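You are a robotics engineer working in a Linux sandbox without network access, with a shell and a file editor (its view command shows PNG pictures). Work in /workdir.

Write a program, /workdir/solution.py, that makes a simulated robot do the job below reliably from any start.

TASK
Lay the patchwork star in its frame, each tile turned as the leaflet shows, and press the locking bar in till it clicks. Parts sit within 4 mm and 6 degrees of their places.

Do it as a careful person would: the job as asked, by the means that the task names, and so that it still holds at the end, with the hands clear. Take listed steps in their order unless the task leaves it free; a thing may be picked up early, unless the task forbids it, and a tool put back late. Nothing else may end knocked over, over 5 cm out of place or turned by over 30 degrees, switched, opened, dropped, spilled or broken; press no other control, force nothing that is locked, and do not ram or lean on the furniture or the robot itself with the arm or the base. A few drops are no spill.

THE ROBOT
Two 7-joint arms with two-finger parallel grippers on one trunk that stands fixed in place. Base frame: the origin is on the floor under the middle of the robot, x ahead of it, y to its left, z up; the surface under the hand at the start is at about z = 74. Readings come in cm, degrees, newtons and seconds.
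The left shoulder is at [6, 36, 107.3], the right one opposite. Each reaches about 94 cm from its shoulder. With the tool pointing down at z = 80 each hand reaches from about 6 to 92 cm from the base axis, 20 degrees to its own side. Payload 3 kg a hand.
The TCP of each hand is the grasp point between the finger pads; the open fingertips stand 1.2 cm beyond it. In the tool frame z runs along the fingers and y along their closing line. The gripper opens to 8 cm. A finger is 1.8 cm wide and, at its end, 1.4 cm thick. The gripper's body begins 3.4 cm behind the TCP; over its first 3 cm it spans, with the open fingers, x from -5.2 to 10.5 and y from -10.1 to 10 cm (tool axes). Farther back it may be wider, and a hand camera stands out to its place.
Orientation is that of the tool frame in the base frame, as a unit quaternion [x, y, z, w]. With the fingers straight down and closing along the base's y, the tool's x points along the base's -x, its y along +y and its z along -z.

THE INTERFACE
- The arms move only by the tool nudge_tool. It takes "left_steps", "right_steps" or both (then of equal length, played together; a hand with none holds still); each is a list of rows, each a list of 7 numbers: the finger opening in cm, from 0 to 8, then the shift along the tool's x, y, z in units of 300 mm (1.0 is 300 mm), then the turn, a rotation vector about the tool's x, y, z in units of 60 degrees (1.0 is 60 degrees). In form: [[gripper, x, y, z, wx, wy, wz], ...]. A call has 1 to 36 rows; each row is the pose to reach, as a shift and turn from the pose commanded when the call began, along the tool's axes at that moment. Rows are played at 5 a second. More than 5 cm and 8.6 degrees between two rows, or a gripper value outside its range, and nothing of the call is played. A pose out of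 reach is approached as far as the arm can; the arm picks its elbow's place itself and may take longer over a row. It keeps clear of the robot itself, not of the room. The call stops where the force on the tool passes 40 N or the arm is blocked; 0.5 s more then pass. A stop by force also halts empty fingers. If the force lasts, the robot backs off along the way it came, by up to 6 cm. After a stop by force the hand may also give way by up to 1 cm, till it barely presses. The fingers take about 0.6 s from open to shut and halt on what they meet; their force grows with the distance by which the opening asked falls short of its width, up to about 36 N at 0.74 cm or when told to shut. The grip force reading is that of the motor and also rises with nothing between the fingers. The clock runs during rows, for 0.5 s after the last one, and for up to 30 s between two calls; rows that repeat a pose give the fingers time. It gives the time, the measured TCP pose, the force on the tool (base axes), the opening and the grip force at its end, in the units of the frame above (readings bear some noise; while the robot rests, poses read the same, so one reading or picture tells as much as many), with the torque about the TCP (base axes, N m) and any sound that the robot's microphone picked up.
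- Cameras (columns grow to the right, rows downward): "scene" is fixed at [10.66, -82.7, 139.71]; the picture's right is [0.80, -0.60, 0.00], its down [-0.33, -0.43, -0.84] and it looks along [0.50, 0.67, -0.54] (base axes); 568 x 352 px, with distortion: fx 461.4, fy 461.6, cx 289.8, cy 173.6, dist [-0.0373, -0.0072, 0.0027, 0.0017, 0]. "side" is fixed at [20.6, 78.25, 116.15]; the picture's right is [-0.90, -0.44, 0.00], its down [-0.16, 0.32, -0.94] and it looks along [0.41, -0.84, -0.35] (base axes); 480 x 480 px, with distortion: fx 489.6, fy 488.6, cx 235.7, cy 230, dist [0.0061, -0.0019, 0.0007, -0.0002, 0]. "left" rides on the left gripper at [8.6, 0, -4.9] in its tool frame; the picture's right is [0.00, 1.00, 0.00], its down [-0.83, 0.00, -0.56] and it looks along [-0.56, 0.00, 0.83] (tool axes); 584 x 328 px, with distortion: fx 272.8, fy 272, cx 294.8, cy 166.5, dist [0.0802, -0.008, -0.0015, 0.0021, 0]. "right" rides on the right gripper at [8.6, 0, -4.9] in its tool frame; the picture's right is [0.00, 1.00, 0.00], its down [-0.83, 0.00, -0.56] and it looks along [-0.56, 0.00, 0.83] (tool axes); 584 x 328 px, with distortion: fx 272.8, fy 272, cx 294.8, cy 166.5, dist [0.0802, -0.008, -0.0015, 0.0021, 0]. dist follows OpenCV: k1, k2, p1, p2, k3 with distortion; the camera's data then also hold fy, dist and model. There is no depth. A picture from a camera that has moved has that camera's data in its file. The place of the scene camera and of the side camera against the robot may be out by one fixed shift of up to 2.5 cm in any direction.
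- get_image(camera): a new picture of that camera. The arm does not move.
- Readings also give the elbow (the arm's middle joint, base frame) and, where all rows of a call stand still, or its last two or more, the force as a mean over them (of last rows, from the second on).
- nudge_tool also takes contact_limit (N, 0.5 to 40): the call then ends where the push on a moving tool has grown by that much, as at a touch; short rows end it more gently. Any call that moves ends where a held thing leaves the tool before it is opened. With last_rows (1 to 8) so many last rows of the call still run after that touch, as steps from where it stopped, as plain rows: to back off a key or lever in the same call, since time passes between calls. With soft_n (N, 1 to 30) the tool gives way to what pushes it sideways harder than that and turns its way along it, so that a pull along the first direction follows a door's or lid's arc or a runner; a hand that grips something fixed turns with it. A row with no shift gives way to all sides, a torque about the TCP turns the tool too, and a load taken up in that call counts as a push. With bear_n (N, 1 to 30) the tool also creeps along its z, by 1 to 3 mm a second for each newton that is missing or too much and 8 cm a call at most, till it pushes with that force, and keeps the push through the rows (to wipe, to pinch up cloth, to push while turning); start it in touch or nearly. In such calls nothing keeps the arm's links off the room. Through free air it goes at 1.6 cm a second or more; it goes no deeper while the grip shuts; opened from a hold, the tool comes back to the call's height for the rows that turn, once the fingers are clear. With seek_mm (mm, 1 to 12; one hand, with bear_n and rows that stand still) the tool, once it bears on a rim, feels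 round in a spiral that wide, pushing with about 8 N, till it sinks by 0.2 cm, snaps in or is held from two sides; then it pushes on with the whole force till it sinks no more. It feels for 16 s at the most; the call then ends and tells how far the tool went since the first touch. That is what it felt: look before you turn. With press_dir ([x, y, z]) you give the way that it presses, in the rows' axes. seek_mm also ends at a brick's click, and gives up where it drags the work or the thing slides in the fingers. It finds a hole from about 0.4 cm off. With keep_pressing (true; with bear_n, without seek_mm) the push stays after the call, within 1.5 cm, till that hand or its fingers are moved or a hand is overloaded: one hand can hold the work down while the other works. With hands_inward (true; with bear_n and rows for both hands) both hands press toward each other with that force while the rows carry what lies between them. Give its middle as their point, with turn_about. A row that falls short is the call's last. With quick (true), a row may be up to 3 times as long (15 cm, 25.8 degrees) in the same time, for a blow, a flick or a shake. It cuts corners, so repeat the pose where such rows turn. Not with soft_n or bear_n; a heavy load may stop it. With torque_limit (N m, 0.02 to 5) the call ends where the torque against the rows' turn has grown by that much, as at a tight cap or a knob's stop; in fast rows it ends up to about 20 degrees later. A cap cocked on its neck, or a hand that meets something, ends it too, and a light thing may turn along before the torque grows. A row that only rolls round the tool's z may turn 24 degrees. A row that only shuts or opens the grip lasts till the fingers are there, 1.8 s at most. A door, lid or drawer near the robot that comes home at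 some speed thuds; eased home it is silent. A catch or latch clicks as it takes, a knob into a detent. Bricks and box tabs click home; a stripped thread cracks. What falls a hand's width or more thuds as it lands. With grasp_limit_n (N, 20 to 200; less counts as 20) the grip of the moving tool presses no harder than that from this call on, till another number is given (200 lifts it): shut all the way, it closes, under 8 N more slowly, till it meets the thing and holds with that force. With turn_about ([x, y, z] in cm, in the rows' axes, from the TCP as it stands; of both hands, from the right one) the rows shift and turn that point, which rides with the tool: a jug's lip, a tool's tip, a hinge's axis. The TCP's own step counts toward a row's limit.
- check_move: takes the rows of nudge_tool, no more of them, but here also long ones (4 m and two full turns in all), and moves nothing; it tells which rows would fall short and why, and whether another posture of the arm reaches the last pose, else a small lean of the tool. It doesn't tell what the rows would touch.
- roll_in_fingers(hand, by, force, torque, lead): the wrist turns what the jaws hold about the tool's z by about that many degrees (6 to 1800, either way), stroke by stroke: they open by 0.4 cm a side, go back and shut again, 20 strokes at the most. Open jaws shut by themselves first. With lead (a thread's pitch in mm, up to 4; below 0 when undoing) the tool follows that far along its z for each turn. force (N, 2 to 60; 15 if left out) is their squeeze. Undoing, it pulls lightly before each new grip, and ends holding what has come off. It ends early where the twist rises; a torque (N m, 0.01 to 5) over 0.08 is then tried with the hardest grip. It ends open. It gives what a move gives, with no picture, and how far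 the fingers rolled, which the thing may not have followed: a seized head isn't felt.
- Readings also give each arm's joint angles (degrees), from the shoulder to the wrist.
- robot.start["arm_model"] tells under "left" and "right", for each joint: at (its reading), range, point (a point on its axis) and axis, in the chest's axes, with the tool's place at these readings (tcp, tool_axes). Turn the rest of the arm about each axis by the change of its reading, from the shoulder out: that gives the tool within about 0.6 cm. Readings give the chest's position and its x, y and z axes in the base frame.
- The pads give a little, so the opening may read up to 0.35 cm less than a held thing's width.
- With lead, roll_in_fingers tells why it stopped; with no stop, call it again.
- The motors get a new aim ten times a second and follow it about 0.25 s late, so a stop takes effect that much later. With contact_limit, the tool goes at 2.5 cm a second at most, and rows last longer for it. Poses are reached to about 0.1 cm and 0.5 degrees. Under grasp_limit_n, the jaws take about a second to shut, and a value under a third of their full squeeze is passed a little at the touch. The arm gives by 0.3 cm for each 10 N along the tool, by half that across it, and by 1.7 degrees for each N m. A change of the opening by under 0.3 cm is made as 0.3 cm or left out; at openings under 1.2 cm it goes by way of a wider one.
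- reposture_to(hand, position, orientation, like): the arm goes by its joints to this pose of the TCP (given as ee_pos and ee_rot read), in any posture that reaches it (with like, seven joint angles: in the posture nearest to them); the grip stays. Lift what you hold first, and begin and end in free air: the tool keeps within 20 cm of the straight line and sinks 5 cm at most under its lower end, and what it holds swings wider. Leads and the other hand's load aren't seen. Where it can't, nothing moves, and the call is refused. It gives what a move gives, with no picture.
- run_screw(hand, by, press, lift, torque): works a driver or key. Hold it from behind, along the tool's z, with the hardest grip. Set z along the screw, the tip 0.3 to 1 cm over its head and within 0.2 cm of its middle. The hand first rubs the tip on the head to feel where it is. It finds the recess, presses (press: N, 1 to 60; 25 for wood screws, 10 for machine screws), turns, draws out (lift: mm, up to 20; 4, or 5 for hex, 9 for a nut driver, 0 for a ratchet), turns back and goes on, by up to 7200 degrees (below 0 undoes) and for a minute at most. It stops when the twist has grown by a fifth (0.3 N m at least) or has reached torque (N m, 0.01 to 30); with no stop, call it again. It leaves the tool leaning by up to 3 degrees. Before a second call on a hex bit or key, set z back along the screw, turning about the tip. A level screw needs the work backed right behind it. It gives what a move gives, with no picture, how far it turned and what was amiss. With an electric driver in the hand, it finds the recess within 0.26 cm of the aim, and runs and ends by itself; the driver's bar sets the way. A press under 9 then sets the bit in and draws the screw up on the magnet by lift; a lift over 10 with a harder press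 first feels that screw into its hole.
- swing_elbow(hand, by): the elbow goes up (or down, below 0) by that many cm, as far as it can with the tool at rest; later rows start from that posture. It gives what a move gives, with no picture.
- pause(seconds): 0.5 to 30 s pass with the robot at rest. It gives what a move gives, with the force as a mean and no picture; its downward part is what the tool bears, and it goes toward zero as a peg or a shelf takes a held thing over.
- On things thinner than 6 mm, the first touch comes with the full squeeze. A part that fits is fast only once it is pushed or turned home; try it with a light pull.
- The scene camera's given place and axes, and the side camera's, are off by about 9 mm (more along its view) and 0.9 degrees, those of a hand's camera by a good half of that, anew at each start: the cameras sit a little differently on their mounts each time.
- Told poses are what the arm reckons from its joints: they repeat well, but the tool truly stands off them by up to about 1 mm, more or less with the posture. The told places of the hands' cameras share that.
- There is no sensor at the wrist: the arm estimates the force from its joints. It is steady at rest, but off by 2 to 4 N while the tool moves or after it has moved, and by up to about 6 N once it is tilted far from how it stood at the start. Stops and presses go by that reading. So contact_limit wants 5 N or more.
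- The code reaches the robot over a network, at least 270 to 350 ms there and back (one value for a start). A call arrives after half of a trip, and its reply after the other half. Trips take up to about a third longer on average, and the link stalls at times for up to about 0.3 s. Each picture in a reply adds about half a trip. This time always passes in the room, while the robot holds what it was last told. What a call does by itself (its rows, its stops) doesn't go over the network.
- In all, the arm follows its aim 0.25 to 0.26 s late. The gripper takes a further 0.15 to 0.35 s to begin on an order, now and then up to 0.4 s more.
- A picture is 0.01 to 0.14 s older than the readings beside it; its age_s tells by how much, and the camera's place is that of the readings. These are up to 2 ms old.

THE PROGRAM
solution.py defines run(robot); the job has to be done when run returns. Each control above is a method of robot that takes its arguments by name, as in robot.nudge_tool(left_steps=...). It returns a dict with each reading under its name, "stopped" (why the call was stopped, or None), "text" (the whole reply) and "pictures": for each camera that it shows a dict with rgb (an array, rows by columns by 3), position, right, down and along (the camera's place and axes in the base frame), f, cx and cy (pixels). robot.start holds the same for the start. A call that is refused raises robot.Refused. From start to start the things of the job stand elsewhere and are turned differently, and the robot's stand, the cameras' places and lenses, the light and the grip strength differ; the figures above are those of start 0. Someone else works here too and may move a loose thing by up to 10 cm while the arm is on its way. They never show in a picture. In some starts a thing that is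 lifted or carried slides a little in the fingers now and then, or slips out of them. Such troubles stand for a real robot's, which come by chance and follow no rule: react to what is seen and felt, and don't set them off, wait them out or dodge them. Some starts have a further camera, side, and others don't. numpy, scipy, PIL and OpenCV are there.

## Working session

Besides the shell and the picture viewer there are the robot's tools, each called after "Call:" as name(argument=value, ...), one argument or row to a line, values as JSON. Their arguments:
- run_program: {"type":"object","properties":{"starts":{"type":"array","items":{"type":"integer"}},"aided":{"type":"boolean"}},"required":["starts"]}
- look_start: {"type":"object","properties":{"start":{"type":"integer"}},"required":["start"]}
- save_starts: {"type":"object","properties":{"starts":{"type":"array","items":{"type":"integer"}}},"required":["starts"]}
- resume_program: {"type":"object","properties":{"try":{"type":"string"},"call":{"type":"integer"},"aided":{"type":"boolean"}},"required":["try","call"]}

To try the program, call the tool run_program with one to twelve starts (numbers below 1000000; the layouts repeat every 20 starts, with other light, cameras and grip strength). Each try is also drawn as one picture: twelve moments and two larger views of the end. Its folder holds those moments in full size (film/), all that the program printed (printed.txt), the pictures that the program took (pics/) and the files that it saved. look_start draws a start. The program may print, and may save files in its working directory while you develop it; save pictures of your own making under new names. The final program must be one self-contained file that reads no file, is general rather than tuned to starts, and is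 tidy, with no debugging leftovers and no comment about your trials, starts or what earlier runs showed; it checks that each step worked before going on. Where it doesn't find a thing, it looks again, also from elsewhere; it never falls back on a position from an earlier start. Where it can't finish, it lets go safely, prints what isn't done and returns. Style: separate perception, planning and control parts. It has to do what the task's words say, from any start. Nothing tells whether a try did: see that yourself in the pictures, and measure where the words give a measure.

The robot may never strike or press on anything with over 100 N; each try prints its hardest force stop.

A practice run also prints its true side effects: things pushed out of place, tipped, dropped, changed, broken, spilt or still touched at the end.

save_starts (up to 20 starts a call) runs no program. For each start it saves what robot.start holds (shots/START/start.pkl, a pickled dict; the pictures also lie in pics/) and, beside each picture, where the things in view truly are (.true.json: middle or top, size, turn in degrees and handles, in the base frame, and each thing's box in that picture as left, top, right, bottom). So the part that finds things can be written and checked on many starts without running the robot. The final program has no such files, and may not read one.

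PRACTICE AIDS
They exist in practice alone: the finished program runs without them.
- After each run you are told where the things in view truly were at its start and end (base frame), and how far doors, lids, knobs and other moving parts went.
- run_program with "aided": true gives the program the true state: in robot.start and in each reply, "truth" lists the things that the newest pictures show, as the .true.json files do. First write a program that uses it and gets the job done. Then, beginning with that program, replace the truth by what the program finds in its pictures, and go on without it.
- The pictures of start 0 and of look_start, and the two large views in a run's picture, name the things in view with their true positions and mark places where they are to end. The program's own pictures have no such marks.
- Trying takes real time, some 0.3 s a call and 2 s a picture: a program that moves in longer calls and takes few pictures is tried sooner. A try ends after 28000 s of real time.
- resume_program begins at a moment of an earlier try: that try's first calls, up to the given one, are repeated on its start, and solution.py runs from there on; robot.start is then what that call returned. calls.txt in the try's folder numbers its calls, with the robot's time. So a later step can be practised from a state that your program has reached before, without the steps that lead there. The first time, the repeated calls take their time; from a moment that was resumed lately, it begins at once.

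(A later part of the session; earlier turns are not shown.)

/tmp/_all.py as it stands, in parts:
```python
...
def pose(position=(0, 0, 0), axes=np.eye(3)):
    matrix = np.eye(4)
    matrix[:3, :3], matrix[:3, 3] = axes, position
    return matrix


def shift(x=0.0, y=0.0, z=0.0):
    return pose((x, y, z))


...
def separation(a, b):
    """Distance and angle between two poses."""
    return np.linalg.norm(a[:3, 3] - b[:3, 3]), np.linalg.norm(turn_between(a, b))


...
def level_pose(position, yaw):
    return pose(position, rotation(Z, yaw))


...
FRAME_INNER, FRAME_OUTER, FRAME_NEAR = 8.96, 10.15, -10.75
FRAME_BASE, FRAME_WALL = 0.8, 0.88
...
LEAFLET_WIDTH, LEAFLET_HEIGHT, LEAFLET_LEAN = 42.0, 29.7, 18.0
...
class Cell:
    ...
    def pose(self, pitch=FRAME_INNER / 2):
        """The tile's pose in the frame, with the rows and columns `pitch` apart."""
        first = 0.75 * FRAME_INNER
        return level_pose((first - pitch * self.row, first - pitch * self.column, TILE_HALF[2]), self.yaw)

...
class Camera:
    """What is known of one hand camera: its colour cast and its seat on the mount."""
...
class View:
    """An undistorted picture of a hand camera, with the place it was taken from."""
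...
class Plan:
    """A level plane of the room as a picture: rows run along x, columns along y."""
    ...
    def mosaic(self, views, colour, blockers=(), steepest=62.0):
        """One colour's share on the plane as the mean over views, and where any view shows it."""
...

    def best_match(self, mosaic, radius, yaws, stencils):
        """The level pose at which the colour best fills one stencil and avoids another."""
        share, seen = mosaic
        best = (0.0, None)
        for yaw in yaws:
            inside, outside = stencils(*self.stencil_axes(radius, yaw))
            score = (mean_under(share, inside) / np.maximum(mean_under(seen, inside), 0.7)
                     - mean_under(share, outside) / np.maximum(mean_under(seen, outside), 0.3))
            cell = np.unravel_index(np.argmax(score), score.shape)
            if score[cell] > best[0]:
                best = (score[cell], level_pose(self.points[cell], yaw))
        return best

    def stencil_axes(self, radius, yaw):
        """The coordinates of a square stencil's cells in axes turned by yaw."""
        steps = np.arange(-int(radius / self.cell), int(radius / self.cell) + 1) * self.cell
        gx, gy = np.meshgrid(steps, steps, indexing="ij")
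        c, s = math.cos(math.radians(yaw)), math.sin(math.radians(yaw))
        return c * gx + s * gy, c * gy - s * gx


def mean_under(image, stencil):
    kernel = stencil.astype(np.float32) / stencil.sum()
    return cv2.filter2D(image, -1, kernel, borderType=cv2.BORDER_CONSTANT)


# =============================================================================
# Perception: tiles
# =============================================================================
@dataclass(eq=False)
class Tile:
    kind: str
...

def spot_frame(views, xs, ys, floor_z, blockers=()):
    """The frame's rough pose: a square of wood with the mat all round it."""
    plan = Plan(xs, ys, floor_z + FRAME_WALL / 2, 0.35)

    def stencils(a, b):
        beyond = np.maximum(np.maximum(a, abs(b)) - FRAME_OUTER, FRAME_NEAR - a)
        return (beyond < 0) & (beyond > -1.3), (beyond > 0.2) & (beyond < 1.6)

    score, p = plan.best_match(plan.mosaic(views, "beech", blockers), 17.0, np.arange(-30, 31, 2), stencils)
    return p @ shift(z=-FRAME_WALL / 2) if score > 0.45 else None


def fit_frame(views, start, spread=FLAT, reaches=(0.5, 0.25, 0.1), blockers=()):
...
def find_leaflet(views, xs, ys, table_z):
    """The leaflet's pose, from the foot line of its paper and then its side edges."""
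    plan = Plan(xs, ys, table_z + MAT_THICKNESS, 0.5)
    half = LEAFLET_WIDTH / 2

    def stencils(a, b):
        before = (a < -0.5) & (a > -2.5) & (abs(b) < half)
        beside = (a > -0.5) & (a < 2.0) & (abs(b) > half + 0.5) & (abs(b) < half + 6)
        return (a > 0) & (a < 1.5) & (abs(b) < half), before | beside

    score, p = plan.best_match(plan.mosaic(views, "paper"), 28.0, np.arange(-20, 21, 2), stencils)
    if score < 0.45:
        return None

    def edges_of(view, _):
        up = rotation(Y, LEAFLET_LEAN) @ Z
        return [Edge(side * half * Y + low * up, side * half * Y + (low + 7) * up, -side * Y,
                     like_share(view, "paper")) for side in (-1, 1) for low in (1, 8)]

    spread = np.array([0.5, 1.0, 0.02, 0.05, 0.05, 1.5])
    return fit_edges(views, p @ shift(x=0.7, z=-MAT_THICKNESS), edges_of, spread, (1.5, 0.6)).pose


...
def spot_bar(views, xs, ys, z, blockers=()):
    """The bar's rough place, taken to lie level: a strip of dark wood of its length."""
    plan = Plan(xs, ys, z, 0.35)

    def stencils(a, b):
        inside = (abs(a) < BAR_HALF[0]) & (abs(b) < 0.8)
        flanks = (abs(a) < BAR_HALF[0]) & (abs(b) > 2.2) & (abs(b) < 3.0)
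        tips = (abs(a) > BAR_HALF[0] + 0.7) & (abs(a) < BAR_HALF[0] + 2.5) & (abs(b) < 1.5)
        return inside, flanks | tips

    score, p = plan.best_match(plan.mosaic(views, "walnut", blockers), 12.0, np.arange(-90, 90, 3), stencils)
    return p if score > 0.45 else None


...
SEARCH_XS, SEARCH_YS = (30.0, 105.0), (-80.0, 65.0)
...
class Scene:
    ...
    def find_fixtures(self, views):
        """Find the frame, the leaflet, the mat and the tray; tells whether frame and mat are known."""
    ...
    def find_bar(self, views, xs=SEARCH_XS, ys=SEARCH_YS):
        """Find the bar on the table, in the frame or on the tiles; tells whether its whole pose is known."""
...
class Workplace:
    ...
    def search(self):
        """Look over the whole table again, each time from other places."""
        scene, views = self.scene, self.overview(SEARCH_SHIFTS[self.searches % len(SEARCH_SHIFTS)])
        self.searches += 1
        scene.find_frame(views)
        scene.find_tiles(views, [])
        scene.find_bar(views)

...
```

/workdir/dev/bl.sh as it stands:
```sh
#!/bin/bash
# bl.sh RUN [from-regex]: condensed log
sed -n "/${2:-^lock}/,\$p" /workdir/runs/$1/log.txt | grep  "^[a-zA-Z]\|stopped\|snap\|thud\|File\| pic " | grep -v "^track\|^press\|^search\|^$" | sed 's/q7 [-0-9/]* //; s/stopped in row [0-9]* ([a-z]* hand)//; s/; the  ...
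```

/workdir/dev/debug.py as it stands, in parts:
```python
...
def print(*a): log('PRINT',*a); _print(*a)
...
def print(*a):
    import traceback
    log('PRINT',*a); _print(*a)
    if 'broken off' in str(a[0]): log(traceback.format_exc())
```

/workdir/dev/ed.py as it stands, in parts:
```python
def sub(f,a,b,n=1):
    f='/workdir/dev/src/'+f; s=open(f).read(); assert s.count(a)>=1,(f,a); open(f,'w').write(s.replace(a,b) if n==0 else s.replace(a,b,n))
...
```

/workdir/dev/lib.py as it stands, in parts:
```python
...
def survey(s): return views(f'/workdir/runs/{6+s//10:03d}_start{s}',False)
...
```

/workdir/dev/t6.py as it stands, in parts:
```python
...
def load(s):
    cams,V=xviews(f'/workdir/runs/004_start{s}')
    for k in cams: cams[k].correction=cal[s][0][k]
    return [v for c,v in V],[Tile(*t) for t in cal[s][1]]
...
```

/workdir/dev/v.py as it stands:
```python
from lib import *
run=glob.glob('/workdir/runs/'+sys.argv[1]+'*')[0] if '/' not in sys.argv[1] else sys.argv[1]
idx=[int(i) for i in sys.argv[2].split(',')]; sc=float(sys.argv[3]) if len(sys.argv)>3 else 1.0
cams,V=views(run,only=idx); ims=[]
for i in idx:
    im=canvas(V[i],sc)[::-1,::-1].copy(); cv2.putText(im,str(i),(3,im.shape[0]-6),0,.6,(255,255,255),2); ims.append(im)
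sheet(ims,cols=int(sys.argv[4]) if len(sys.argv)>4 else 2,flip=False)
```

```bash
cd /workdir/dev && cat >> lib.py <<'E'
def surveys(n=8):
    """(name, uncalibrated views, cams, true-ish frame)"""
    for f in sorted(glob.glob('/tmp/surv_*.pk')):
        S,st=pickle.load(open(f,'rb')); cams={'left':Camera(),'right':Camera()}
        name=f[10:-3]
        if name=='020_start39': continue
        fr=level_pose((67.3,-9,75.8),0) if name=='022_start32' else st['frame']
        yield name,[View(p,cams[c],g) for c,p,g,k in S[:n]],cams,fr
    SC=pickle.load(open('/workdir/dev/scenes.pkl','rb'))
    for s in range(20):
        cams,V=survey(s)
        yield 'old%d'%s,V[:n],cams,SC[s]['frame']
E
cat > t41.py <<'E'
from lib import *
for name,V,cams,fr in surveys():
    plan=Plan(SEARCH_XS,(-45,45),75.8+FRAME_WALL/2,0.35)
    w,seen=plan.mosaic(V,'beech'); m,_=plan.mosaic(V,'mat')
    near=np.linalg.norm(plan.points[...,:2]-fr[:2,3],axis=-1)
    a,b=plan.stencil_axes(17,0)
    beyond=np.maximum(np.maximum(a,abs(b))-FRAME_OUTER,FRAME_NEAR-a)
    i,o=(beyond<0)&(beyond>-1.3),(beyond>0.2)&(beyond<1.6)
    old=mean_under(w,i)/np.maximum(mean_under(seen,i),.7)-mean_under(w,o)/np.maximum(mean_under(seen,o),.3)
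    n1=mean_under(w,i)/np.maximum(mean_under(seen,i),.7)-mean_under(w+1-seen,o)-(1-mean_under(w*0+1,o))
    n2=mean_under(w,i)/np.maximum(mean_under(seen,i),.7)*mean_under(m,o)
    o2=(beyond>0.6)&(beyond<2.0)
    n3=mean_under(w,i)/np.maximum(mean_under(seen,i),.7)*mean_under(m,o2)
    print(name,' | '.join('%.2f %.2f'%(s[near<2].max(),s[near>12].max()) for s in (old,n1,n2,n3)),flush=True)
E
python3 t41.py
```

```text
012_start12 0.75 0.55 | 0.75 0.42 | 0.69 0.26 | 0.83 0.27
012_start16 0.67 0.55 | 0.67 0.22 | 0.62 0.27 | 0.78 0.28
012_start3 0.77 0.63 | 0.77 0.29 | 0.67 0.30 | 0.84 0.31
012_start9 0.72 0.53 | 0.72 0.40 | 0.64 0.25 | 0.79 0.27
019_start20 0.72 0.48 | 0.72 0.35 | 0.68 0.32 | 0.81 0.34
019_start21 0.75 0.69 | 0.75 0.46 | 0.68 0.31 | 0.83 0.32
019_start22 0.63 0.47 | 0.63 0.24 | 0.59 0.28 | 0.71 0.29
019_start24 0.74 0.54 | 0.74 0.51 | 0.69 0.32 | 0.83 0.35
019_start25 0.74 0.57 | 0.74 0.57 | 0.71 0.30 | 0.83 0.31
019_start26 0.66 0.53 | 0.66 0.52 | 0.65 0.26 | 0.77 0.27
019_start27 0.71 0.48 | 0.71 0.25 | 0.66 0.31 | 0.80 0.32
019_start28 0.80 0.61 | 0.80 0.39 | 0.74 0.32 | 0.85 0.33
019_start30 0.61 0.51 | 0.61 0.48 | 0.60 0.27 | 0.69 0.29
019_start39 0.75 0.62 | 0.75 0.46 | 0.71 0.27 | 0.85 0.29
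022_start23 0.73 0.54 | 0.73 0.31 | 0.67 0.28 | 0.81 0.30
022_start29 0.81 0.50 | 0.81 0.42 | 0.68 0.25 | 0.87 0.28
022_start31 0.66 0.56 | 0.66 0.25 | 0.62 0.26 | 0.75 0.28
022_start32 0.60 0.60 | 0.60 0.27 | 0.57 0.28 | 0.71 0.30
022_start33 0.74 0.56 | 0.74 0.43 | 0.66 0.28 | 0.86 0.31
022_start34 0.76 0.55 | 0.76 0.51 | 0.70 0.28 | 0.83 0.30
022_start35 0.78 0.57 | 0.78 0.47 | 0.70 0.27 | 0.88 0.29
022_start36 0.59 0.57 | 0.59 0.17 | 0.59 0.26 | 0.68 0.28
022_start37 0.68 0.57 | 0.68 0.48 | 0.60 0.25 | 0.73 0.25
022_start38 0.74 0.55 | 0.74 0.49 | 0.66 0.31 | 0.85 0.33
022_start48 0.70 0.60 | 0.70 0.52 | 0.64 0.31 | 0.77 0.32
022_start59 0.81 0.57 | 0.81 0.47 | 0.76 0.28 | 0.88 0.30
old0 0.78 0.47 | 0.78 0.28 | 0.68 0.33 | 0.85 0.35
old1 0.82 0.49 | 0.82 0.48 | 0.76 0.32 | 0.87 0.33
old2 0.67 0.56 | 0.67 0.33 | 0.60 0.26 | 0.81 0.28
old3 0.81 0.63 | 0.81 0.36 | 0.70 0.29 | 0.85 0.31
old4 0.81 0.49 | 0.81 0.24 | 0.74 0.29 | 0.88 0.31
old5 0.76 0.50 | 0.76 0.24 | 0.63 0.27 | 0.85 0.29
old6 0.64 0.62 | 0.64 0.44 | 0.56 0.25 | 0.74 0.27
old7 0.75 0.45 | 0.75 0.23 | 0.60 0.29 | 0.82 0.31
old8 0.78 0.54 | 0.78 0.54 | 0.63 0.31 | 0.85 0.33
old9 0.74 0.54 | 0.74 0.52 | 0.61 0.26 | 0.81 0.28
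old10 0.83 0.47 | 0.83 0.43 | 0.78 0.30 | 0.87 0.31
old11 0.78 0.47 | 0.78 0.20 | 0.76 0.27 | 0.81 0.29
old12 0.73 0.50 | 0.72 0.47 | 0.65 0.27 | 0.81 0.28
old13 0.78 0.61 | 0.78 0.33 | 0.66 0.28 | 0.86 0.31
old14 0.85 0.53 | 0.85 0.53 | 0.72 0.30 | 0.87 0.32
old15 0.79 0.38 | 0.74 0.38 | 0.70 0.28 | 0.82 0.30
old16 0.80 0.59 | 0.80 0.20 | 0.68 0.28 | 0.87 0.30
old17 0.82 0.50 | 0.82 0.49 | 0.73 0.27 | 0.87 0.28
old18 0.81 0.48 | 0.81 0.23 | 0.75 0.32 | 0.87 0.34
old19 0.71 0.65 | 0.71 0.45 | 0.62 0.26 | 0.85 0.28
```

```bash
cd /workdir/dev && cat ed.py && cat > e1.py <<'E'
from ed import *
sub('30_views','''    def best_match(self, mosaic, radius, yaws, stencils):
        """The level pose at which the colour best fills one stencil and avoids another."""
        share, seen = mosaic
        best = (0.0, None)
        for yaw in yaws:
            inside, outside = stencils(*self.stencil_axes(radius, yaw))
            score = (mean_under(share, inside) / np.maximum(mean_under(seen, inside), 0.7)
                     - mean_under(share, outside) / np.maximum(mean_under(seen, outside), 0.3))
            cell''','''    def best_match(self, radius, yaws, scores):
        """The best score and its level pose; `scores` rates all places, given a stencil's axes."""
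        best = (0.0, None)
        for yaw in yaws:
            score = scores(*self.stencil_axes(radius, yaw))
            cell''')
sub('30_views','''    return cv2.filter2D(image, -1, kernel, borderType=cv2.BORDER_CONSTANT)
''','''    return cv2.filter2D(image, -1, kernel, borderType=cv2.BORDER_CONSTANT)


def filling(mosaic, stencil, least_seen=0.7):
    """How far a mosaic's colour fills the seen part of a stencil, wherever that is laid."""
    share, seen = mosaic
    return mean_under(share, stencil) / np.maximum(mean_under(seen, stencil), least_seen)
''')
sub('34_frame','''def spot_frame(views, xs, ys, floor_z, blockers=()):''','''def spot_frame(views, xs, ys, floor_z):''')
sub('34_frame','''
    def stencils(a, b):
        beyond = np.maximum(np.maximum(a, abs(b)) - FRAME_OUTER, FRAME_NEAR - a)
        return (beyond < 0) & (beyond > -1.3), (beyond > 0.2) & (beyond < 1.6)

    score, p = plan.best_match(plan.mosaic(views, "beech", blockers), 17.0, np.arange(-30, 31, 2), stencils)
    return p @ shift(z=-FRAME_WALL / 2) if score > 0.45 else None
''','''    wood, mat = plan.mosaic(views, "beech"), plan.mosaic(views, "mat")

    def scores(a, b):
        beyond = np.maximum(np.maximum(a, abs(b)) - FRAME_OUTER, FRAME_NEAR - a)
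        return filling(wood, (beyond < 0) & (beyond > -1.3)) * filling(mat, (beyond > 0.6) & (beyond < 2.0), 0.9)

    score, p = plan.best_match(17.5, np.arange(-30, 31, 2), scores)
    return p @ shift(z=-FRAME_WALL / 2) if score > 0.42 else None
''')
sub('34_frame','''    half = LEAFLET_WIDTH / 2

    def stencils(a, b):''','''    half, paper = LEAFLET_WIDTH / 2, plan.mosaic(views, "paper")

    def scores(a, b):''')
sub('34_frame','''        return (a > 0) & (a < 1.5) & (abs(b) < half), before | beside

    score, p = plan.best_match(plan.mosaic(views, "paper"), 28.0, np.arange(-20, 21, 2), stencils)
''','''        return filling(paper, (a > 0) & (a < 1.5) & (abs(b) < half)) - filling(paper, before | beside, 0.3)

    score, p = plan.best_match(28.0, np.arange(-20, 21, 2), scores)
''')
sub('36_bar','''    plan = Plan(xs, ys, z, 0.35)

    def stencils(a, b):''','''    plan = Plan(xs, ys, z, 0.35)
    wood = plan.mosaic(views, "walnut", blockers)

    def scores(a, b):''')
sub('36_bar','''        return inside, flanks | tips

    score, p = plan.best_match(plan.mosaic(views, "walnut", blockers), 12.0, np.arange(-90, 90, 3), stencils)
''','''        return filling(wood, inside) - filling(wood, flanks | tips, 0.3)

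    score, p = plan.best_match(12.0, np.arange(-90, 90, 3), scores)
''')
E
python3 e1.py && cat > t42.py <<'E'
from lib import *
import lib
REC=[]
def bm(self,radius,yaws,scores):
    S=np.array([scores(*self.stencil_axes(radius,y)) for y in yaws]); k=np.unravel_index(S.argmax(),S.shape)
    far=np.linalg.norm(self.points-self.points[k[1:]],axis=-1)>9
    REC.append((S.max(),S.max(0)[far].max()))
    return S.max(),level_pose(self.points[k[1:]],yaws[k[0]])
Plan.best_match=bm
for name,V,cams,fr in surveys():
    REC.clear(); sc=Scene(); ok=sc.find_fixtures(V); okb=sc.find_bar(V)
    B=lambda b:'None' if b is None else '%s %s'%(b.pose[:2,3].round(0),np.sort(b.half[:2]).round(0))
    print(name,ok,'%.1f'%separation(sc.frame,fr)[0],okb,' | '.join('%.2f %.2f'%r for r in REC),'leaf',(sc.leaflet-fr)[:2,3].round(0),'mat',B(sc.mat),'tray',B(sc.tray),flush=True)
E
python3 t42.py
```

```text
def sub(f,a,b,n=1):
    f='/workdir/dev/src/'+f; s=open(f).read(); assert s.count(a)>=1,(f,a); open(f,'w').write(s.replace(a,b) if n==0 else s.replace(a,b,n))
def cut(f,a,b,new):
    """replace from marker a up to (not including) marker b (None: the end)"""
    f='/workdir/dev/src/'+f; s=open(f).read(); i=s.index(a); j=len(s) if b is None else s.index(b,i+1); open(f,'w').write(s[:i]+new+s[j:])
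def add(f,new):
    f='/workdir/dev/src/'+f; s=open(f).read().rstrip('\n'); open(f,'w').write(s+'\n\n\n'+new.strip('\n')+'\n\n\n')Traceback (most recent call last):
  File "/workdir/dev/e1.py", line 2, in <module>
    sub('30_views','''    def best_match(self, mosaic, radius, yaws, stencils):
    ~~~^^^^^^^^^^^^^^^^^^^^^^^^^^^^^^^^^^^^^^^^^^^^^^^^^^^^^^^^^^^^^^^^^^^^^^^^
            """The level pose at which the colour best fills one stencil and avoids another."""
            ^^^^^^^^^^^^^^^^^^^^^^^^^^^^^^^^^^^^^^^^^^^^^^^^^^^^^^^^^^^^^^^^^^^^^^^^^^^^^^^^^^^
    ...<10 lines>...
                score = scores(*self.stencil_axes(radius, yaw))
                ^^^^^^^^^^^^^^^^^^^^^^^^^^^^^^^^^^^^^^^^^^^^^^^
                cell''')
                ^^^^^^^^
  File "/workdir/dev/ed.py", line 2, in sub
    f='/workdir/dev/src/'+f; s=open(f).read(); assert s.count(a)>=1,(f,a); open(f,'w').write(s.replace(a,b) if n==0 else s.replace(a,b,n))
                               ~~~~^^^
FileNotFoundError: [Errno 2] No such file or directory: '/workdir/dev/src/30_views'
python3.13: can't open file '/workdir/dev/t42.py': [Errno 2] No such file or directory
```

```bash
cd /workdir && dev/bl.sh 022_start33 | head -70; grep -n "track_frame" runs/022_start33/log.txt | awk '{print $1,$3,$4,$5,$7}' | tail -25
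```

```text
lock STATE #486
p87 p88 p89 find_bar -> True [ 79.79 -42.53  75.8 ] z-axis [-0.09 -1.    0.01] x-axis [ 1.   -0.09  0.  ]
find -> pegs [ 28.06 -32.2   -0.02] [ 16.12 -43.03  -0.03]
approach -> right bar (79.79 -42.53 75.80 y-5.3 t89.2) cost 11.3 open 3.1 grip [-7.75  1.34 -0.  ]
p90 p91 fit_presented_bar -> 18 0.90 [0.05 0.1  0.06] [ 0.01 -0.32 -0.24]
fit STATE #521 [-1.5  0.   1.7] z-axis [-0.  0. -1.] x-axis [ 1. -0. -0.]
p92 measure_held_bar -> [-1.52  0.    1.7 ] z-axis [-0.  0. -1.] x-axis [ 1. -0. -0.]
insert (57.50 -2.40 78.41 y-90 t0)
insert -> False
p93 measure_held_bar -> [-1.54  0.    1.7 ] z-axis [-0.  0. -1.] x-axis [ 1. -0. -0.]
insert (57.50 -2.37 78.41 y-90 t0)
  #532 959s l (57.50 -2.40 80.28 y-90 t0) e [-0.37 -0.14 -1.09] 0.7 F [ 0.7  0.3 -0.3] gap 1.46/0.6 : it sank and bears again, or is held from two sides
insert -> False
p94 measure_held_bar -> [-1.53  0.    1.7 ] z-axis [-0.  0. -1.] x-axis [ 1. -0. -0.]
insert (60.01 -0.99 78.41 y-49 t0)
  #538 969s l (59.80 -1.07 79.59 y-49 t0) e [-0.06  0.07 -0.58] 3.5 F [-0.2 -1.8  0.9] gap 1.46/0.6 : it sank and bears again, or is held from two sides
insert -> False
p95 measure_held_bar -> [-1.6  0.   1.7] z-axis [-0.  0. -1.] x-axis [ 1. -0. -0.]
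insert (59.97 -0.94 78.41 y-49 t0)
insert -> False
put_down 
  #548 1000s l (54.95 -11.36 74.01 y-51 t0) e [ 0.07 -0.12  4.18] 0.0 F [-0.6 -1.9 -0.5] gap 1.46/0.6 : the force on the tool changed by as much as was asked
PRINT the locking bar: the pegs didn't find their holes
p96 p97 p98 find_bar -> True [ 55.95 -12.66  76.59] z-axis [-0.01 -0.01  1.  ] x-axis [ 0.63 -0.78  0.  ]
find -> pegs [-11.04  -4.54  -0.11] [-10.48  -4.55  -0.12]
approach -> right bar (55.95 -12.66 76.59 y-51.3 t0.6) cost 0.0 open 2.8 grip [1.5 0.  1.7]
p99 fit STATE #579 [-1.5  0.   1.7] z-axis [-0.  0. -1.] x-axis [ 1. -0. -0.]
p100 measure_held_bar -> [-1.63  0.    1.7 ] z-axis [-0.  0. -1.] x-axis [ 1. -0. -0.]
p101 p102 p103 measure_held_bar -> [-1.64  0.    1.7 ] z-axis [-0.  0. -1.] x-axis [ 1. -0. -0.]
insert (59.94 -0.91 78.41 y-49 t0)
  #594 1114s r (59.88 -0.79 79.50 y-49 t0) e [-0.37 -0.14 -0.59] 1.5 F [-1.1  0.4  2.3] gap 1.46/0.6 : it sank and bears again, or is held from two sides
insert -> True
p104 p105 p106 find_bar -> True [60.36 -2.65 77.49] z-axis [-0.34 -0.11  0.93] x-axis [ 0.65 -0.75  0.15]
p107 p108 find -> pegs [0.53 0.41 1.75] [-6.37 -1.94 -0.06]
approach -> right bar (60.36 -2.65 77.49 y-47.4 t21.2) cost 10.6 open 2.8 grip [7.75 0.   1.08]
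p109 p110 fit_presented_bar -> 30 1.00 [-0.06  0.02  0.12] [ 0.58  0.23 -0.3 ]
fit STATE #659 [-4.5  0.   1.7] z-axis [-0.  0. -1.] x-axis [-1.  0.  0.]
p111 measure_held_bar -> [-4.52  0.    1.7 ] z-axis [-0.  0. -1.] x-axis [-1.  0.  0.]
insert (62.97 3.09 78.41 y-85 t0)
  #664 1269s l (62.97 3.09 79.51 y-85 t0) e [-0.12 -0.02 -0.67] 1.0 F [-0.8  0.1  0. ] gap 1.46/0.6 : it sank and bears again, or is held from two sides
insert -> True
p112 p113 p114 find_bar -> True [63.4  -1.48 76.84] z-axis [-0.05 -0.01  1.  ] x-axis [ 0.1 -1.  -0. ]
find -> pegs [0.05 0.03 0.13] [0.06 0.03 0.13]
  #701 1357s r (62.50 -1.61 77.16 y96 t0) e [0.03 0.1  1.68] 0.8 F [-0.6  0.6  1.7] gap 0.31/0.0 : the force on the tool passed its limit at 40 N (the readings are from after th snap
p115 p116 p117 find_bar -> True [63.4  -1.5  76.72] z-axis [-0.04 -0.01  1.  ] x-axis [ 0.09 -1.   -0.  ]
find -> pegs [-0.02 -0.01 -0.01] [ 0.06 -0.01  0.02]
p118 p119 p120 review -> []
PRINT The star is laid and the bar has clicked home.
368:track_frame True (67.40 -4.05 y0.2
386:track_frame True (67.40 -4.05 y0.2
399:track_frame True (67.29 -3.96 y0.1
417:track_frame True (67.33 -4.03 y0.2
430:track_frame True (67.37 -4.08 y0.1
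447:track_frame True (67.37 -4.08 y0.1
460:track_frame True (67.38 -4.04 y0.1
478:track_frame True (67.27 -3.88 y0.2
491:track_frame True (67.29 -3.85 y0.2
509:track_frame True (67.36 -4.04 y0.1
522:track_frame True (67.36 -4.08 y0.2
540:track_frame True (67.28 -3.90 y0.0
553:track_frame True (67.25 -3.94 y0.1
558:track_frame True (67.40 -4.07 y0.2
593:track_frame True (67.27 -3.88 y0.2
602:track_frame False (67.27 -3.88 y0.2
611:track_frame True (68.35 4.32 y41.4
620:track_frame False (68.35 4.32 y41.4
656:track_frame False (68.35 4.32 y41.4
664:track_frame False (68.35 4.32 y41.4
678:track_frame False (68.35 4.32 y41.4
720:track_frame True (73.12 -0.48 y5.5
735:track_frame True (73.11 -0.56 y5.6
765:track_frame True (73.13 -0.53 y5.6
769:track_frame False (73.13 -0.53 y5.6
```

```bash
cd /workdir/dev && sed -i "s#f='/workdir/dev/src/'+f;#f='/workdir/dev/src/'+f.removesuffix('.py')+'.py';#" ed.py && python3 e1.py; cd .. ; sed -n 588,625p runs/022_start33/log.txt | cut -c1-220; python3 dev/v.py runs/022_start33 92,93,94,95,96,101,102,103 1 2
```

```text
  #521 921s r (45.00 -45.00 104.01 y0 t0) e [-0.06  0.03 -0.06] 0.3 F [ 0.6  1.6 -0.3] gap 7.97/8.0 q7 10/13  
fit STATE #521 [-1.5  0.   1.7] z-axis [-0.  0. -1.] x-axis [ 1. -0. -0.]
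  #523 925s l (55.34 -2.61 80.41 y-90 t0) e [ 0.03 -0.02  0.03] 0.3 F [-0.3 -0.7 -1.5] gap 1.46/0.6 q7 -74/-52  
  #524 pic 92 left
measure_held_bar -> [-1.52  0.    1.7 ] z-axis [-0.  0. -1.] x-axis [ 1. -0. -0.]
track_frame -> True (67.27 -3.88 75.81 y0.2 t0.0)
insert (57.50 -2.40 78.41 y-90 t0)
  #525 928s l (57.50 -2.40 79.51 y-90 t0) e [ 0.09 -0.02 -0.04] 0.3 F [-1.  -1.5 -0.4] gap 1.46/0.6 q7 -75/-53  
  #526 946s l (57.50 -2.40 79.51 y-90 t0) e [-0.45  0.26 -0.69] 1.4 F [-1.5  0.5  4.4] gap 1.46/0.6 q7 -75/-54  
  #527 947s l (57.05 -2.14 80.82 y-90 t0) e [-0.07  0.   -0.29] 1.7 F [ 0.2 -0.5 -2.5] gap 1.46/0.6 q7 -74/-55  
insert -> False
  #529 949s l (55.20 -2.40 80.41 y-90 t0) e [0.06 0.01 0.  ] 0.3 F [-0.5  0.  -1.2] gap 1.46/0.6 q7 -73/-52  
  #530 pic 93 left
measure_held_bar -> [-1.54  0.    1.7 ] z-axis [-0.  0. -1.] x-axis [ 1. -0. -0.]
track_frame -> False (67.27 -3.88 75.81 y0.2 t0.0)
insert (57.50 -2.37 78.41 y-90 t0)
  #531 952s l (57.50 -2.37 79.51 y-90 t0) e [-0.   -0.03  0.77] 0.5 F [-7.3  2.4 12.9] gap 1.46/0.6 q7 -73/-53  
  #532 959s l (57.50 -2.40 80.28 y-90 t0) e [-0.37 -0.14 -1.09] 0.7 F [ 0.7  0.3 -0.3] gap 1.46/0.6 q7 -73/-53 stopped in row 4 (left hand): it sank and bears again, or is held from two sides; the commanded pose is now t
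  #533 961s l (57.13 -2.54 81.19 y-90 t0) e [-0.03 -0.03 -0.06] 0.7 F [-0.6 -0.6 -3.7] gap 1.46/0.6 q7 -72/-53  
insert -> False
  #535 962s l (55.20 -2.38 80.41 y-90 t0) e [-0.03 -0.03  0.01] 0.0 F [ 0.7 -0.2 -1. ] gap 1.46/0.6 q7 -71/-52  
  #536 pic 94 left
measure_held_bar -> [-1.53  0.    1.7 ] z-axis [-0.  0. -1.] x-axis [ 1. -0. -0.]
track_frame -> True (68.35 4.32 75.81 y41.4 t0.0)
insert (60.01 -0.99 78.41 y-49 t0)
  #537 966s l (60.01 -0.99 79.51 y-49 t0) e [-0.21 -0.08  0.08] 0.6 F [-7.7 -1.   2.5] gap 1.46/0.6 q7 -37/-15  
  #538 969s l (59.80 -1.07 79.59 y-49 t0) e [-0.06  0.07 -0.58] 3.5 F [-0.2 -1.8  0.9] gap 1.46/0.6 q7 -41/-18 stopped in row 4 (left hand): it sank and bears again, or is held from two sides; the commanded pose is now t
  #539 971s l (59.74 -1.00 81.01 y-49 t0) e [-0.03  0.08 -0.07] 3.5 F [ 0.1 -0.7 -2. ] gap 1.46/0.6 q7 -40/-18  
insert -> False
  #541 972s l (58.29 -2.51 80.41 y-49 t0) e [0.   0.09 0.01] 0.2 F [-0.1 -0.2 -0.8] gap 1.46/0.6 q7 -34/-12  
  #542 pic 95 left
measure_held_bar -> [-1.6  0.   1.7] z-axis [-0.  0. -1.] x-axis [ 1. -0. -0.]
track_frame -> False (68.35 4.32 75.81 y41.4 t0.0)
insert (59.97 -0.94 78.41 y-49 t0)
  #543 975s l (59.97 -0.94 79.51 y-49 t0) e [-0.03  0.07  0.07] 0.4 F [-1.  -0.9  1. ] gap 1.46/0.6 q7 -37/-14  
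  #544 993s l (59.97 -0.94 79.51 y-49 t0) e [ 0.06  0.66 -0.33] 3.5 F [-9.1 -1.2  4.1] gap 1.46/0.6 q7 -40/-18  
  #545 994s l (60.03 -0.28 81.18 y-49 t0) e [ 0.31  0.18 -0.18] 2.9 F [-0.8 -1.3 -2.5] gap 1.46/0.6 q7 -38/-18  
insert -> False
```

View /workdir/view/sheet.png

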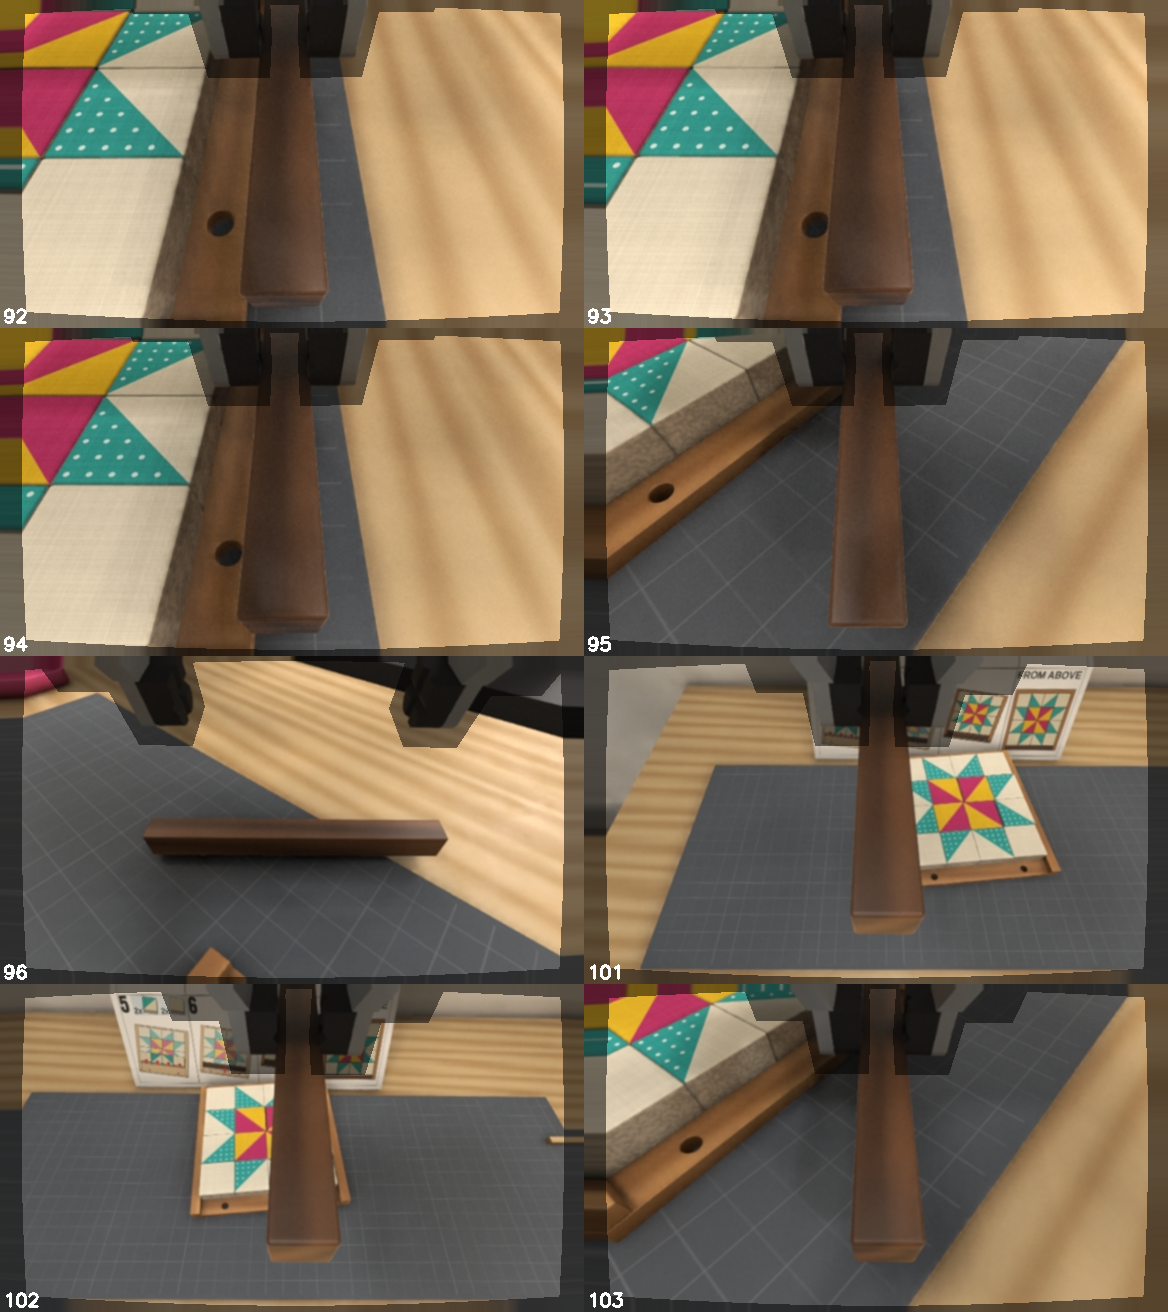

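```bash
cd /workdir && cat dev/src/54_bar_plan.py; grep -h -A2 "^insert (" runs/01[2-9]*/log.txt runs/02*/log.txt | grep -v "^--" | python3 -c "
import sys,re
L=sys.stdin.read().split('\n')
for i in range(0,len(L)-2,3):
    z=float(L[i].split()[3]); m=re.search(r'\(\S+ \S+ (\S+) .*? e \[(.*?)\] (\S+) F \[(.*?)\]',L[i+2])
    if not m: print(L[i+2]); continue
    e=[float(x) for x in m[2].split()]
    print('h %.2f'%(float(m[1])+e[2]-z),'xy %.2f %.2f'%(e[0],e[1]),'rot',m[3],'F',m[4],'sank' if 'sank' in L[i+2] else L[i+2].split('q7')[1][8:70])
"
```

```text
# =============================================================================
# Planning: taking the bar, passing it from hand to hand, and fitting it
# =============================================================================
BAR_GRIP_DEPTH = 0.4   # the bar ends level with the tiles, so the fingers can hold it by its top alone
END_GRIP = 7.75        # between a peg and the bar's end
BAR_OPENING = 3.4


def bar_grip(along, depth, roll=0, lean=0, camera_outward=True):
    """The tool's pose in the bar's axes, coming at the face that is rolled so far from the top."""
    height = BAR_HALF[2] if roll % 180 == 0 else BAR_HALF[1]
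    yaw = 180 if (along > 0) == camera_outward else 0
    return turn(X, roll) @ shift(x=along) @ top_grip(height, depth, yaw, lean)


def peg_offsets(scene):
    """How far the right and the left peg are from being home, in the frame's axes."""
    pegs = apply(inverse(scene.frame) @ scene.bar.pose, [(x, 0, -BAR_HALF[2]) for x in (-PEG_X, PEG_X)])
    return pegs[np.argsort(pegs[:, 1])] - [(HOLE_X, y, 0) for y in (-PEG_X, PEG_X)]


def is_in_slot(scene):
    """Whether the bar stands with both pegs in or at their holes."""
    return (abs(peg_offsets(scene)) < (0.55, 0.55, PEG_LENGTH + 0.45)).all()


def high_pegs(scene):
    """The places along the frame's edge of the pegs that have not sunk into their holes."""
    return [y for y, offset in zip((-PEG_X, PEG_X), peg_offsets(scene)) if offset[2] > 0.4]


def holds_by_top(held):
    return held[2, 2] < -0.99 and held[2, 3] > FINGERTIP + BAR_HALF[2] - BAR_GRIP_DEPTH - 0.25


def plan_fitting(frame, reach, held):
    """The tool's pose that seats a bar held at `held`; None if the arm doesn't get there."""
    tools = [seat @ inverse(held) for seat in bar_seats(frame)]
    return min((tool for tool in tools if reach.allows(tool, 3.0)),
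               key=lambda tool: abs(reach.posture(tool)[1]), default=None)


def fitting_grips(offsets):
    """Grips by the top, from which the camera has the nearer end in sight."""
    return [bar_grip(along, BAR_GRIP_DEPTH) for along in offsets]


def upright_picks(scene, reaches):
    """Ways to take the bar by its top as it stands."""
    if tilt_of(scene.bar.pose) > 12:
        return []
    room = scene.room(without=scene.bar)
    for along in (1.5, 4.5, 7.0):
        picks = [Pick(side, scene.bar, grip) for side, reach in reaches.items()
                 for grip in fitting_grips((along, -along))
                 if plan_fitting(scene.frame, reach, inverse(grip)) is not None]
        picks = [pick for pick in picks if pick.assess(room, reaches[pick.side])]
        if picks:
            break
    return picks


def passing_picks(scene, reaches):
    """Ways to take the bar towards one end, so that the other hand can then take it by its top."""
    bar, room, picks = scene.bar, scene.room(without=scene.bar), []
    roll = max((0, 90, 180, 270), key=lambda angle: (bar.pose @ turn(X, angle))[2, 2])
    face = bar.pose @ turn(X, roll)
    askew = math.degrees(math.atan2(face[2, 1], face[2, 2]))
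    options = itertools.product(reaches.items(), (END_GRIP, -END_GRIP, 4.2, -4.2), (1.2, 0.8, 0.55), (0.0, 0.6, 1.0),
                                ((-14, True), (0, True), (30, False), (15, True)))
    for (side, reach), along, depth, righted, (lean, camera_outward) in options:
        pick = Pick(side, bar, turn(X, -righted * askew) @ bar_grip(along, depth, roll, lean, camera_outward))
        if pick.assess(room, reach):
            flush = bar_grip(along, depth, roll, lean, camera_outward)
            pick.cost += (10.0 + 3 * (1.2 - depth) + righted * abs(askew) / 20 + (END_GRIP - abs(along)) / 2
                          - min(grip_beside(flush)[1], 2.5))
            picks.append(pick)
    return picks


def grip_beside(first):
    """The fitting grip for a second hand while a first one has its grip, and the room between the hands."""
    hand = Solids(hand_boxes(BAR_OPENING))
    holder = Solids([box.moved(first) for box in hand_boxes(BAR_OPENING)])
    for grip in fitting_grips(-np.sign(first[0, 3]) * np.array([1.5, 3.0, 4.5, 6.0, 7.5])):
        gap = min(hand.gap(holder, grip @ shift(z=-back)) for back in (0, HOVER))
        if gap > 1.0:
            break
    return grip, gap - (abs(grip[0, 3]) - 1.5) / 2


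def strain(reach, tool, outward):
    """How awkward a tool pose is: the fingers had best point down, ahead or to the other side."""
    pointing, roll = tool[:3, 2], reach.posture(tool)[1]
    return (max(pointing[2] + 0.7, 0) + 3 * max(pointing[2], 0) + 2 * max(-pointing[0], 0)
            + 3 * max(outward * pointing[1], 0) + max(abs(roll) - 100, 0) / 60)


def plan_handovers(scene, reaches, giver, taker, held, grip):
    """Poses of the bar at which both hands have it, the easiest first."""
    room, hand, options = scene.room(), Solids(hand_boxes(BAR_OPENING)), []
    for yaw, roll in itertools.product(range(0, 360, 30), range(0, 360, 15)):
        for aside, height in itertools.product((20, 8), (8, 12, 17)):
            place = apply(scene.frame, (-6, aside * OUTWARD[giver], height))
            p = pose(place, rotation(Z, yaw) @ rotation(X, roll))
            tools = {giver: p @ inverse(held), taker: p @ grip}
            cost = sum(strain(reaches[side], tool, OUTWARD[side]) for side, tool in tools.items())
            if cost < 3.5 and all(reaches[side].allows(tool, 3.0) and hand.gap(room, tool) > 1.5
                                  for side, tool in tools.items()):
                options.append((cost + height / 10 - aside / 40, p))
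                break
    return [p for _, p in sorted(options, key=lambda option: option[0])]


def plan_press(frame, reach, along):
    """Shut fingers on the bar when it is home, one of them standing on it and neither over the tiles."""
    place = apply(frame, (HOLE_X + 0.5 - FINGER_THICKNESS, along, 2 * BAR_HALF[2] + FINGERTIP))
    tools = [tool_down(place, yaw_of(frame) + yaw) for yaw in (90, -90)]
    return min(tools, key=lambda tool: abs(reach.posture(tool)[1]))


def plan_bar_rests(scene, reach, tool, held):
    """Tool poses that lay a held bar on a free level spot, the nearest first."""
    room, hand = scene.room(), Solids(hand_boxes(BAR_OPENING))
    now = tool @ held
    level = squared(now, 1 + int(abs(now[2, 2]) > abs(now[2, 1])), Z)
    height = (level[:3, 3] - Bar(level).box().corners())[:, 2].max()
    surround = Solids([Box(np.eye(4), BAR_HALF + 3.0 * (abs(level[2, :3]) < 0.5))])
    for spot in resting_places(scene, room, now[:3, 3], use_frame=False):
        p = pose(spot + (height - TILE_HALF[2]) * Z, level[:3, :3])
        down = p @ inverse(held)
        if surround.gap(room, shift(z=0.3) @ p) > 0 and reach.allows(down, 2.0) and hand.gap(room, down) > 0:
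            yield down


h 0.48 xy -0.10 -0.08 rot 0.8 F  0.  -2.4  1.1 sank
h 0.44 xy -0.08 0.25 rot 0.6 F  1.3 -1.2  3.8   
h 0.42 xy -0.33 -0.06 rot 1.0 F  1.2 -1.1  0.6 sank
h 0.38 xy 0.00 -0.24 rot 0.9 F  0.6 -0.8  0.1 sank
h 0.48 xy -0.20 -0.01 rot 0.8 F  0.3 -1.3  0.1 sank
h 0.47 xy -0.01 -0.10 rot 0.6 F -0.4 -0.3  0.5 sank
h 0.53 xy -0.03 -0.08 rot 0.4 F -0.6 -0.2  1.6 sank
h 0.31 xy -0.10 0.02 rot 0.4 F -0.6 -0.6  1.1 sank
h 0.46 xy -0.07 -0.10 rot 0.5 F -1.4  1.1  2.4 sank
h 0.46 xy -0.03 0.18 rot 0.6 F -12.9   5.    6.9   
h 0.44 xy -0.22 -0.07 rot 0.9 F -2.6  1.2  1.4 sank
h 0.46 xy 0.16 0.13 rot 1.3 F -0.9  0.9  1.6 sank
h 0.47 xy -0.14 -0.17 rot 0.9 F -0.2  0.2  0.9 sank
h 0.69 xy -0.44 0.29 rot 2.9 F -0.5  0.6  1.2 sank
h 0.47 xy -0.09 0.13 rot 0.8 F -1.2  1.2  1.3 sank
h 0.48 xy -0.24 0.45 rot 0.8 F -7.9  5.8  6.9   
h 0.42 xy -0.19 0.24 rot 1.9 F -0.4 -0.7  1.9   
h 0.48 xy -0.04 -0.03 rot 1.0 F -3.4  2.  -0.7 sank
h 0.48 xy -0.03 0.19 rot 0.6 F -0.9 -1.5  0.1 sank
h 0.20 xy -0.10 0.03 rot 0.8 F  0.3 -1.6  0.7 sank
h 0.53 xy -0.14 -0.03 rot 0.5 F -1.1 -1.6  5.9 sank
h 0.48 xy -0.19 0.01 rot 0.7 F -5.2  1.9  4.4  
h 0.54 xy -0.30 -0.32 rot 0.6 F -0.4  1.9  4.3  
h 0.56 xy -0.22 -0.14 rot 3.1 F 1.4 0.3 0.3 sank
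h 0.46 xy -0.31 -0.34 rot 0.7 F 0.7 0.4 1.7 sank
h 0.43 xy 0.02 -0.03 rot 0.5 F -0.4 -2.3 -0.7 sank
h 0.41 xy -0.45 0.26 rot 1.4 F -1.5  0.5  4.4   
h 0.78 xy -0.37 -0.14 rot 0.7 F  0.7  0.3 -0.3 sank
h 0.60 xy -0.06 0.07 rot 3.5 F -0.2 -1.8  0.9 sank
h 0.77 xy 0.06 0.66 rot 3.5 F -9.1 -1.2  4.1   
h 0.50 xy -0.37 -0.14 rot 1.5 F -1.1  0.4  2.3 sank
h 0.43 xy -0.12 -0.02 rot 1.0 F -0.8  0.1  0.  sank
h 0.41 xy -0.21 -0.01 rot 0.9 F  1.6 -0.8  0.1 sank
h 0.46 xy -0.60 0.48 rot 0.4 F  0.7 -1.9  5.8   
h 0.69 xy -0.33 0.60 rot 1.4 F -1.6 -1.7  1.1 sank
h 0.64 xy -0.79 0.02 rot 1.2 F -0.9  0.   2.7 sank
h 0.50 xy -0.52 0.53 rot 1.8 F  0.1 -1.5  0.2 sank
h 0.52 xy -0.27 0.30 rot 1.0 F  4.3 -0.1  4.3   
h 0.87 xy -0.62 -0.13 rot 0.4 F 1. 1. 3. sank
h 0.52 xy -0.23 -0.15 rot 1.3 F 3.3 1.6 2.2 sank
h 0.46 xy -0.10 -0.09 rot 0.5 F  1.6  3.  -0.4 sank
h 0.44 xy -0.46 0.39 rot 0.6 F -10.1  -4.7   7.5   
h 0.43 xy -0.55 0.66 rot 0.7 F -1.1 -1.3  1.3 sank
h 0.41 xy 0.03 -0.20 rot 0.4 F  1.2 -1.7  0.4 sank
h 0.46 xy -0.39 0.35 rot 0.9 F 0.8 2.1 5.9   
h 0.64 xy -0.33 0.00 rot 0.4 F 1.7 0.8 0.3 sank
h 0.50 xy -0.28 0.23 rot 0.8 F -0.6  0.7  3.5   
```

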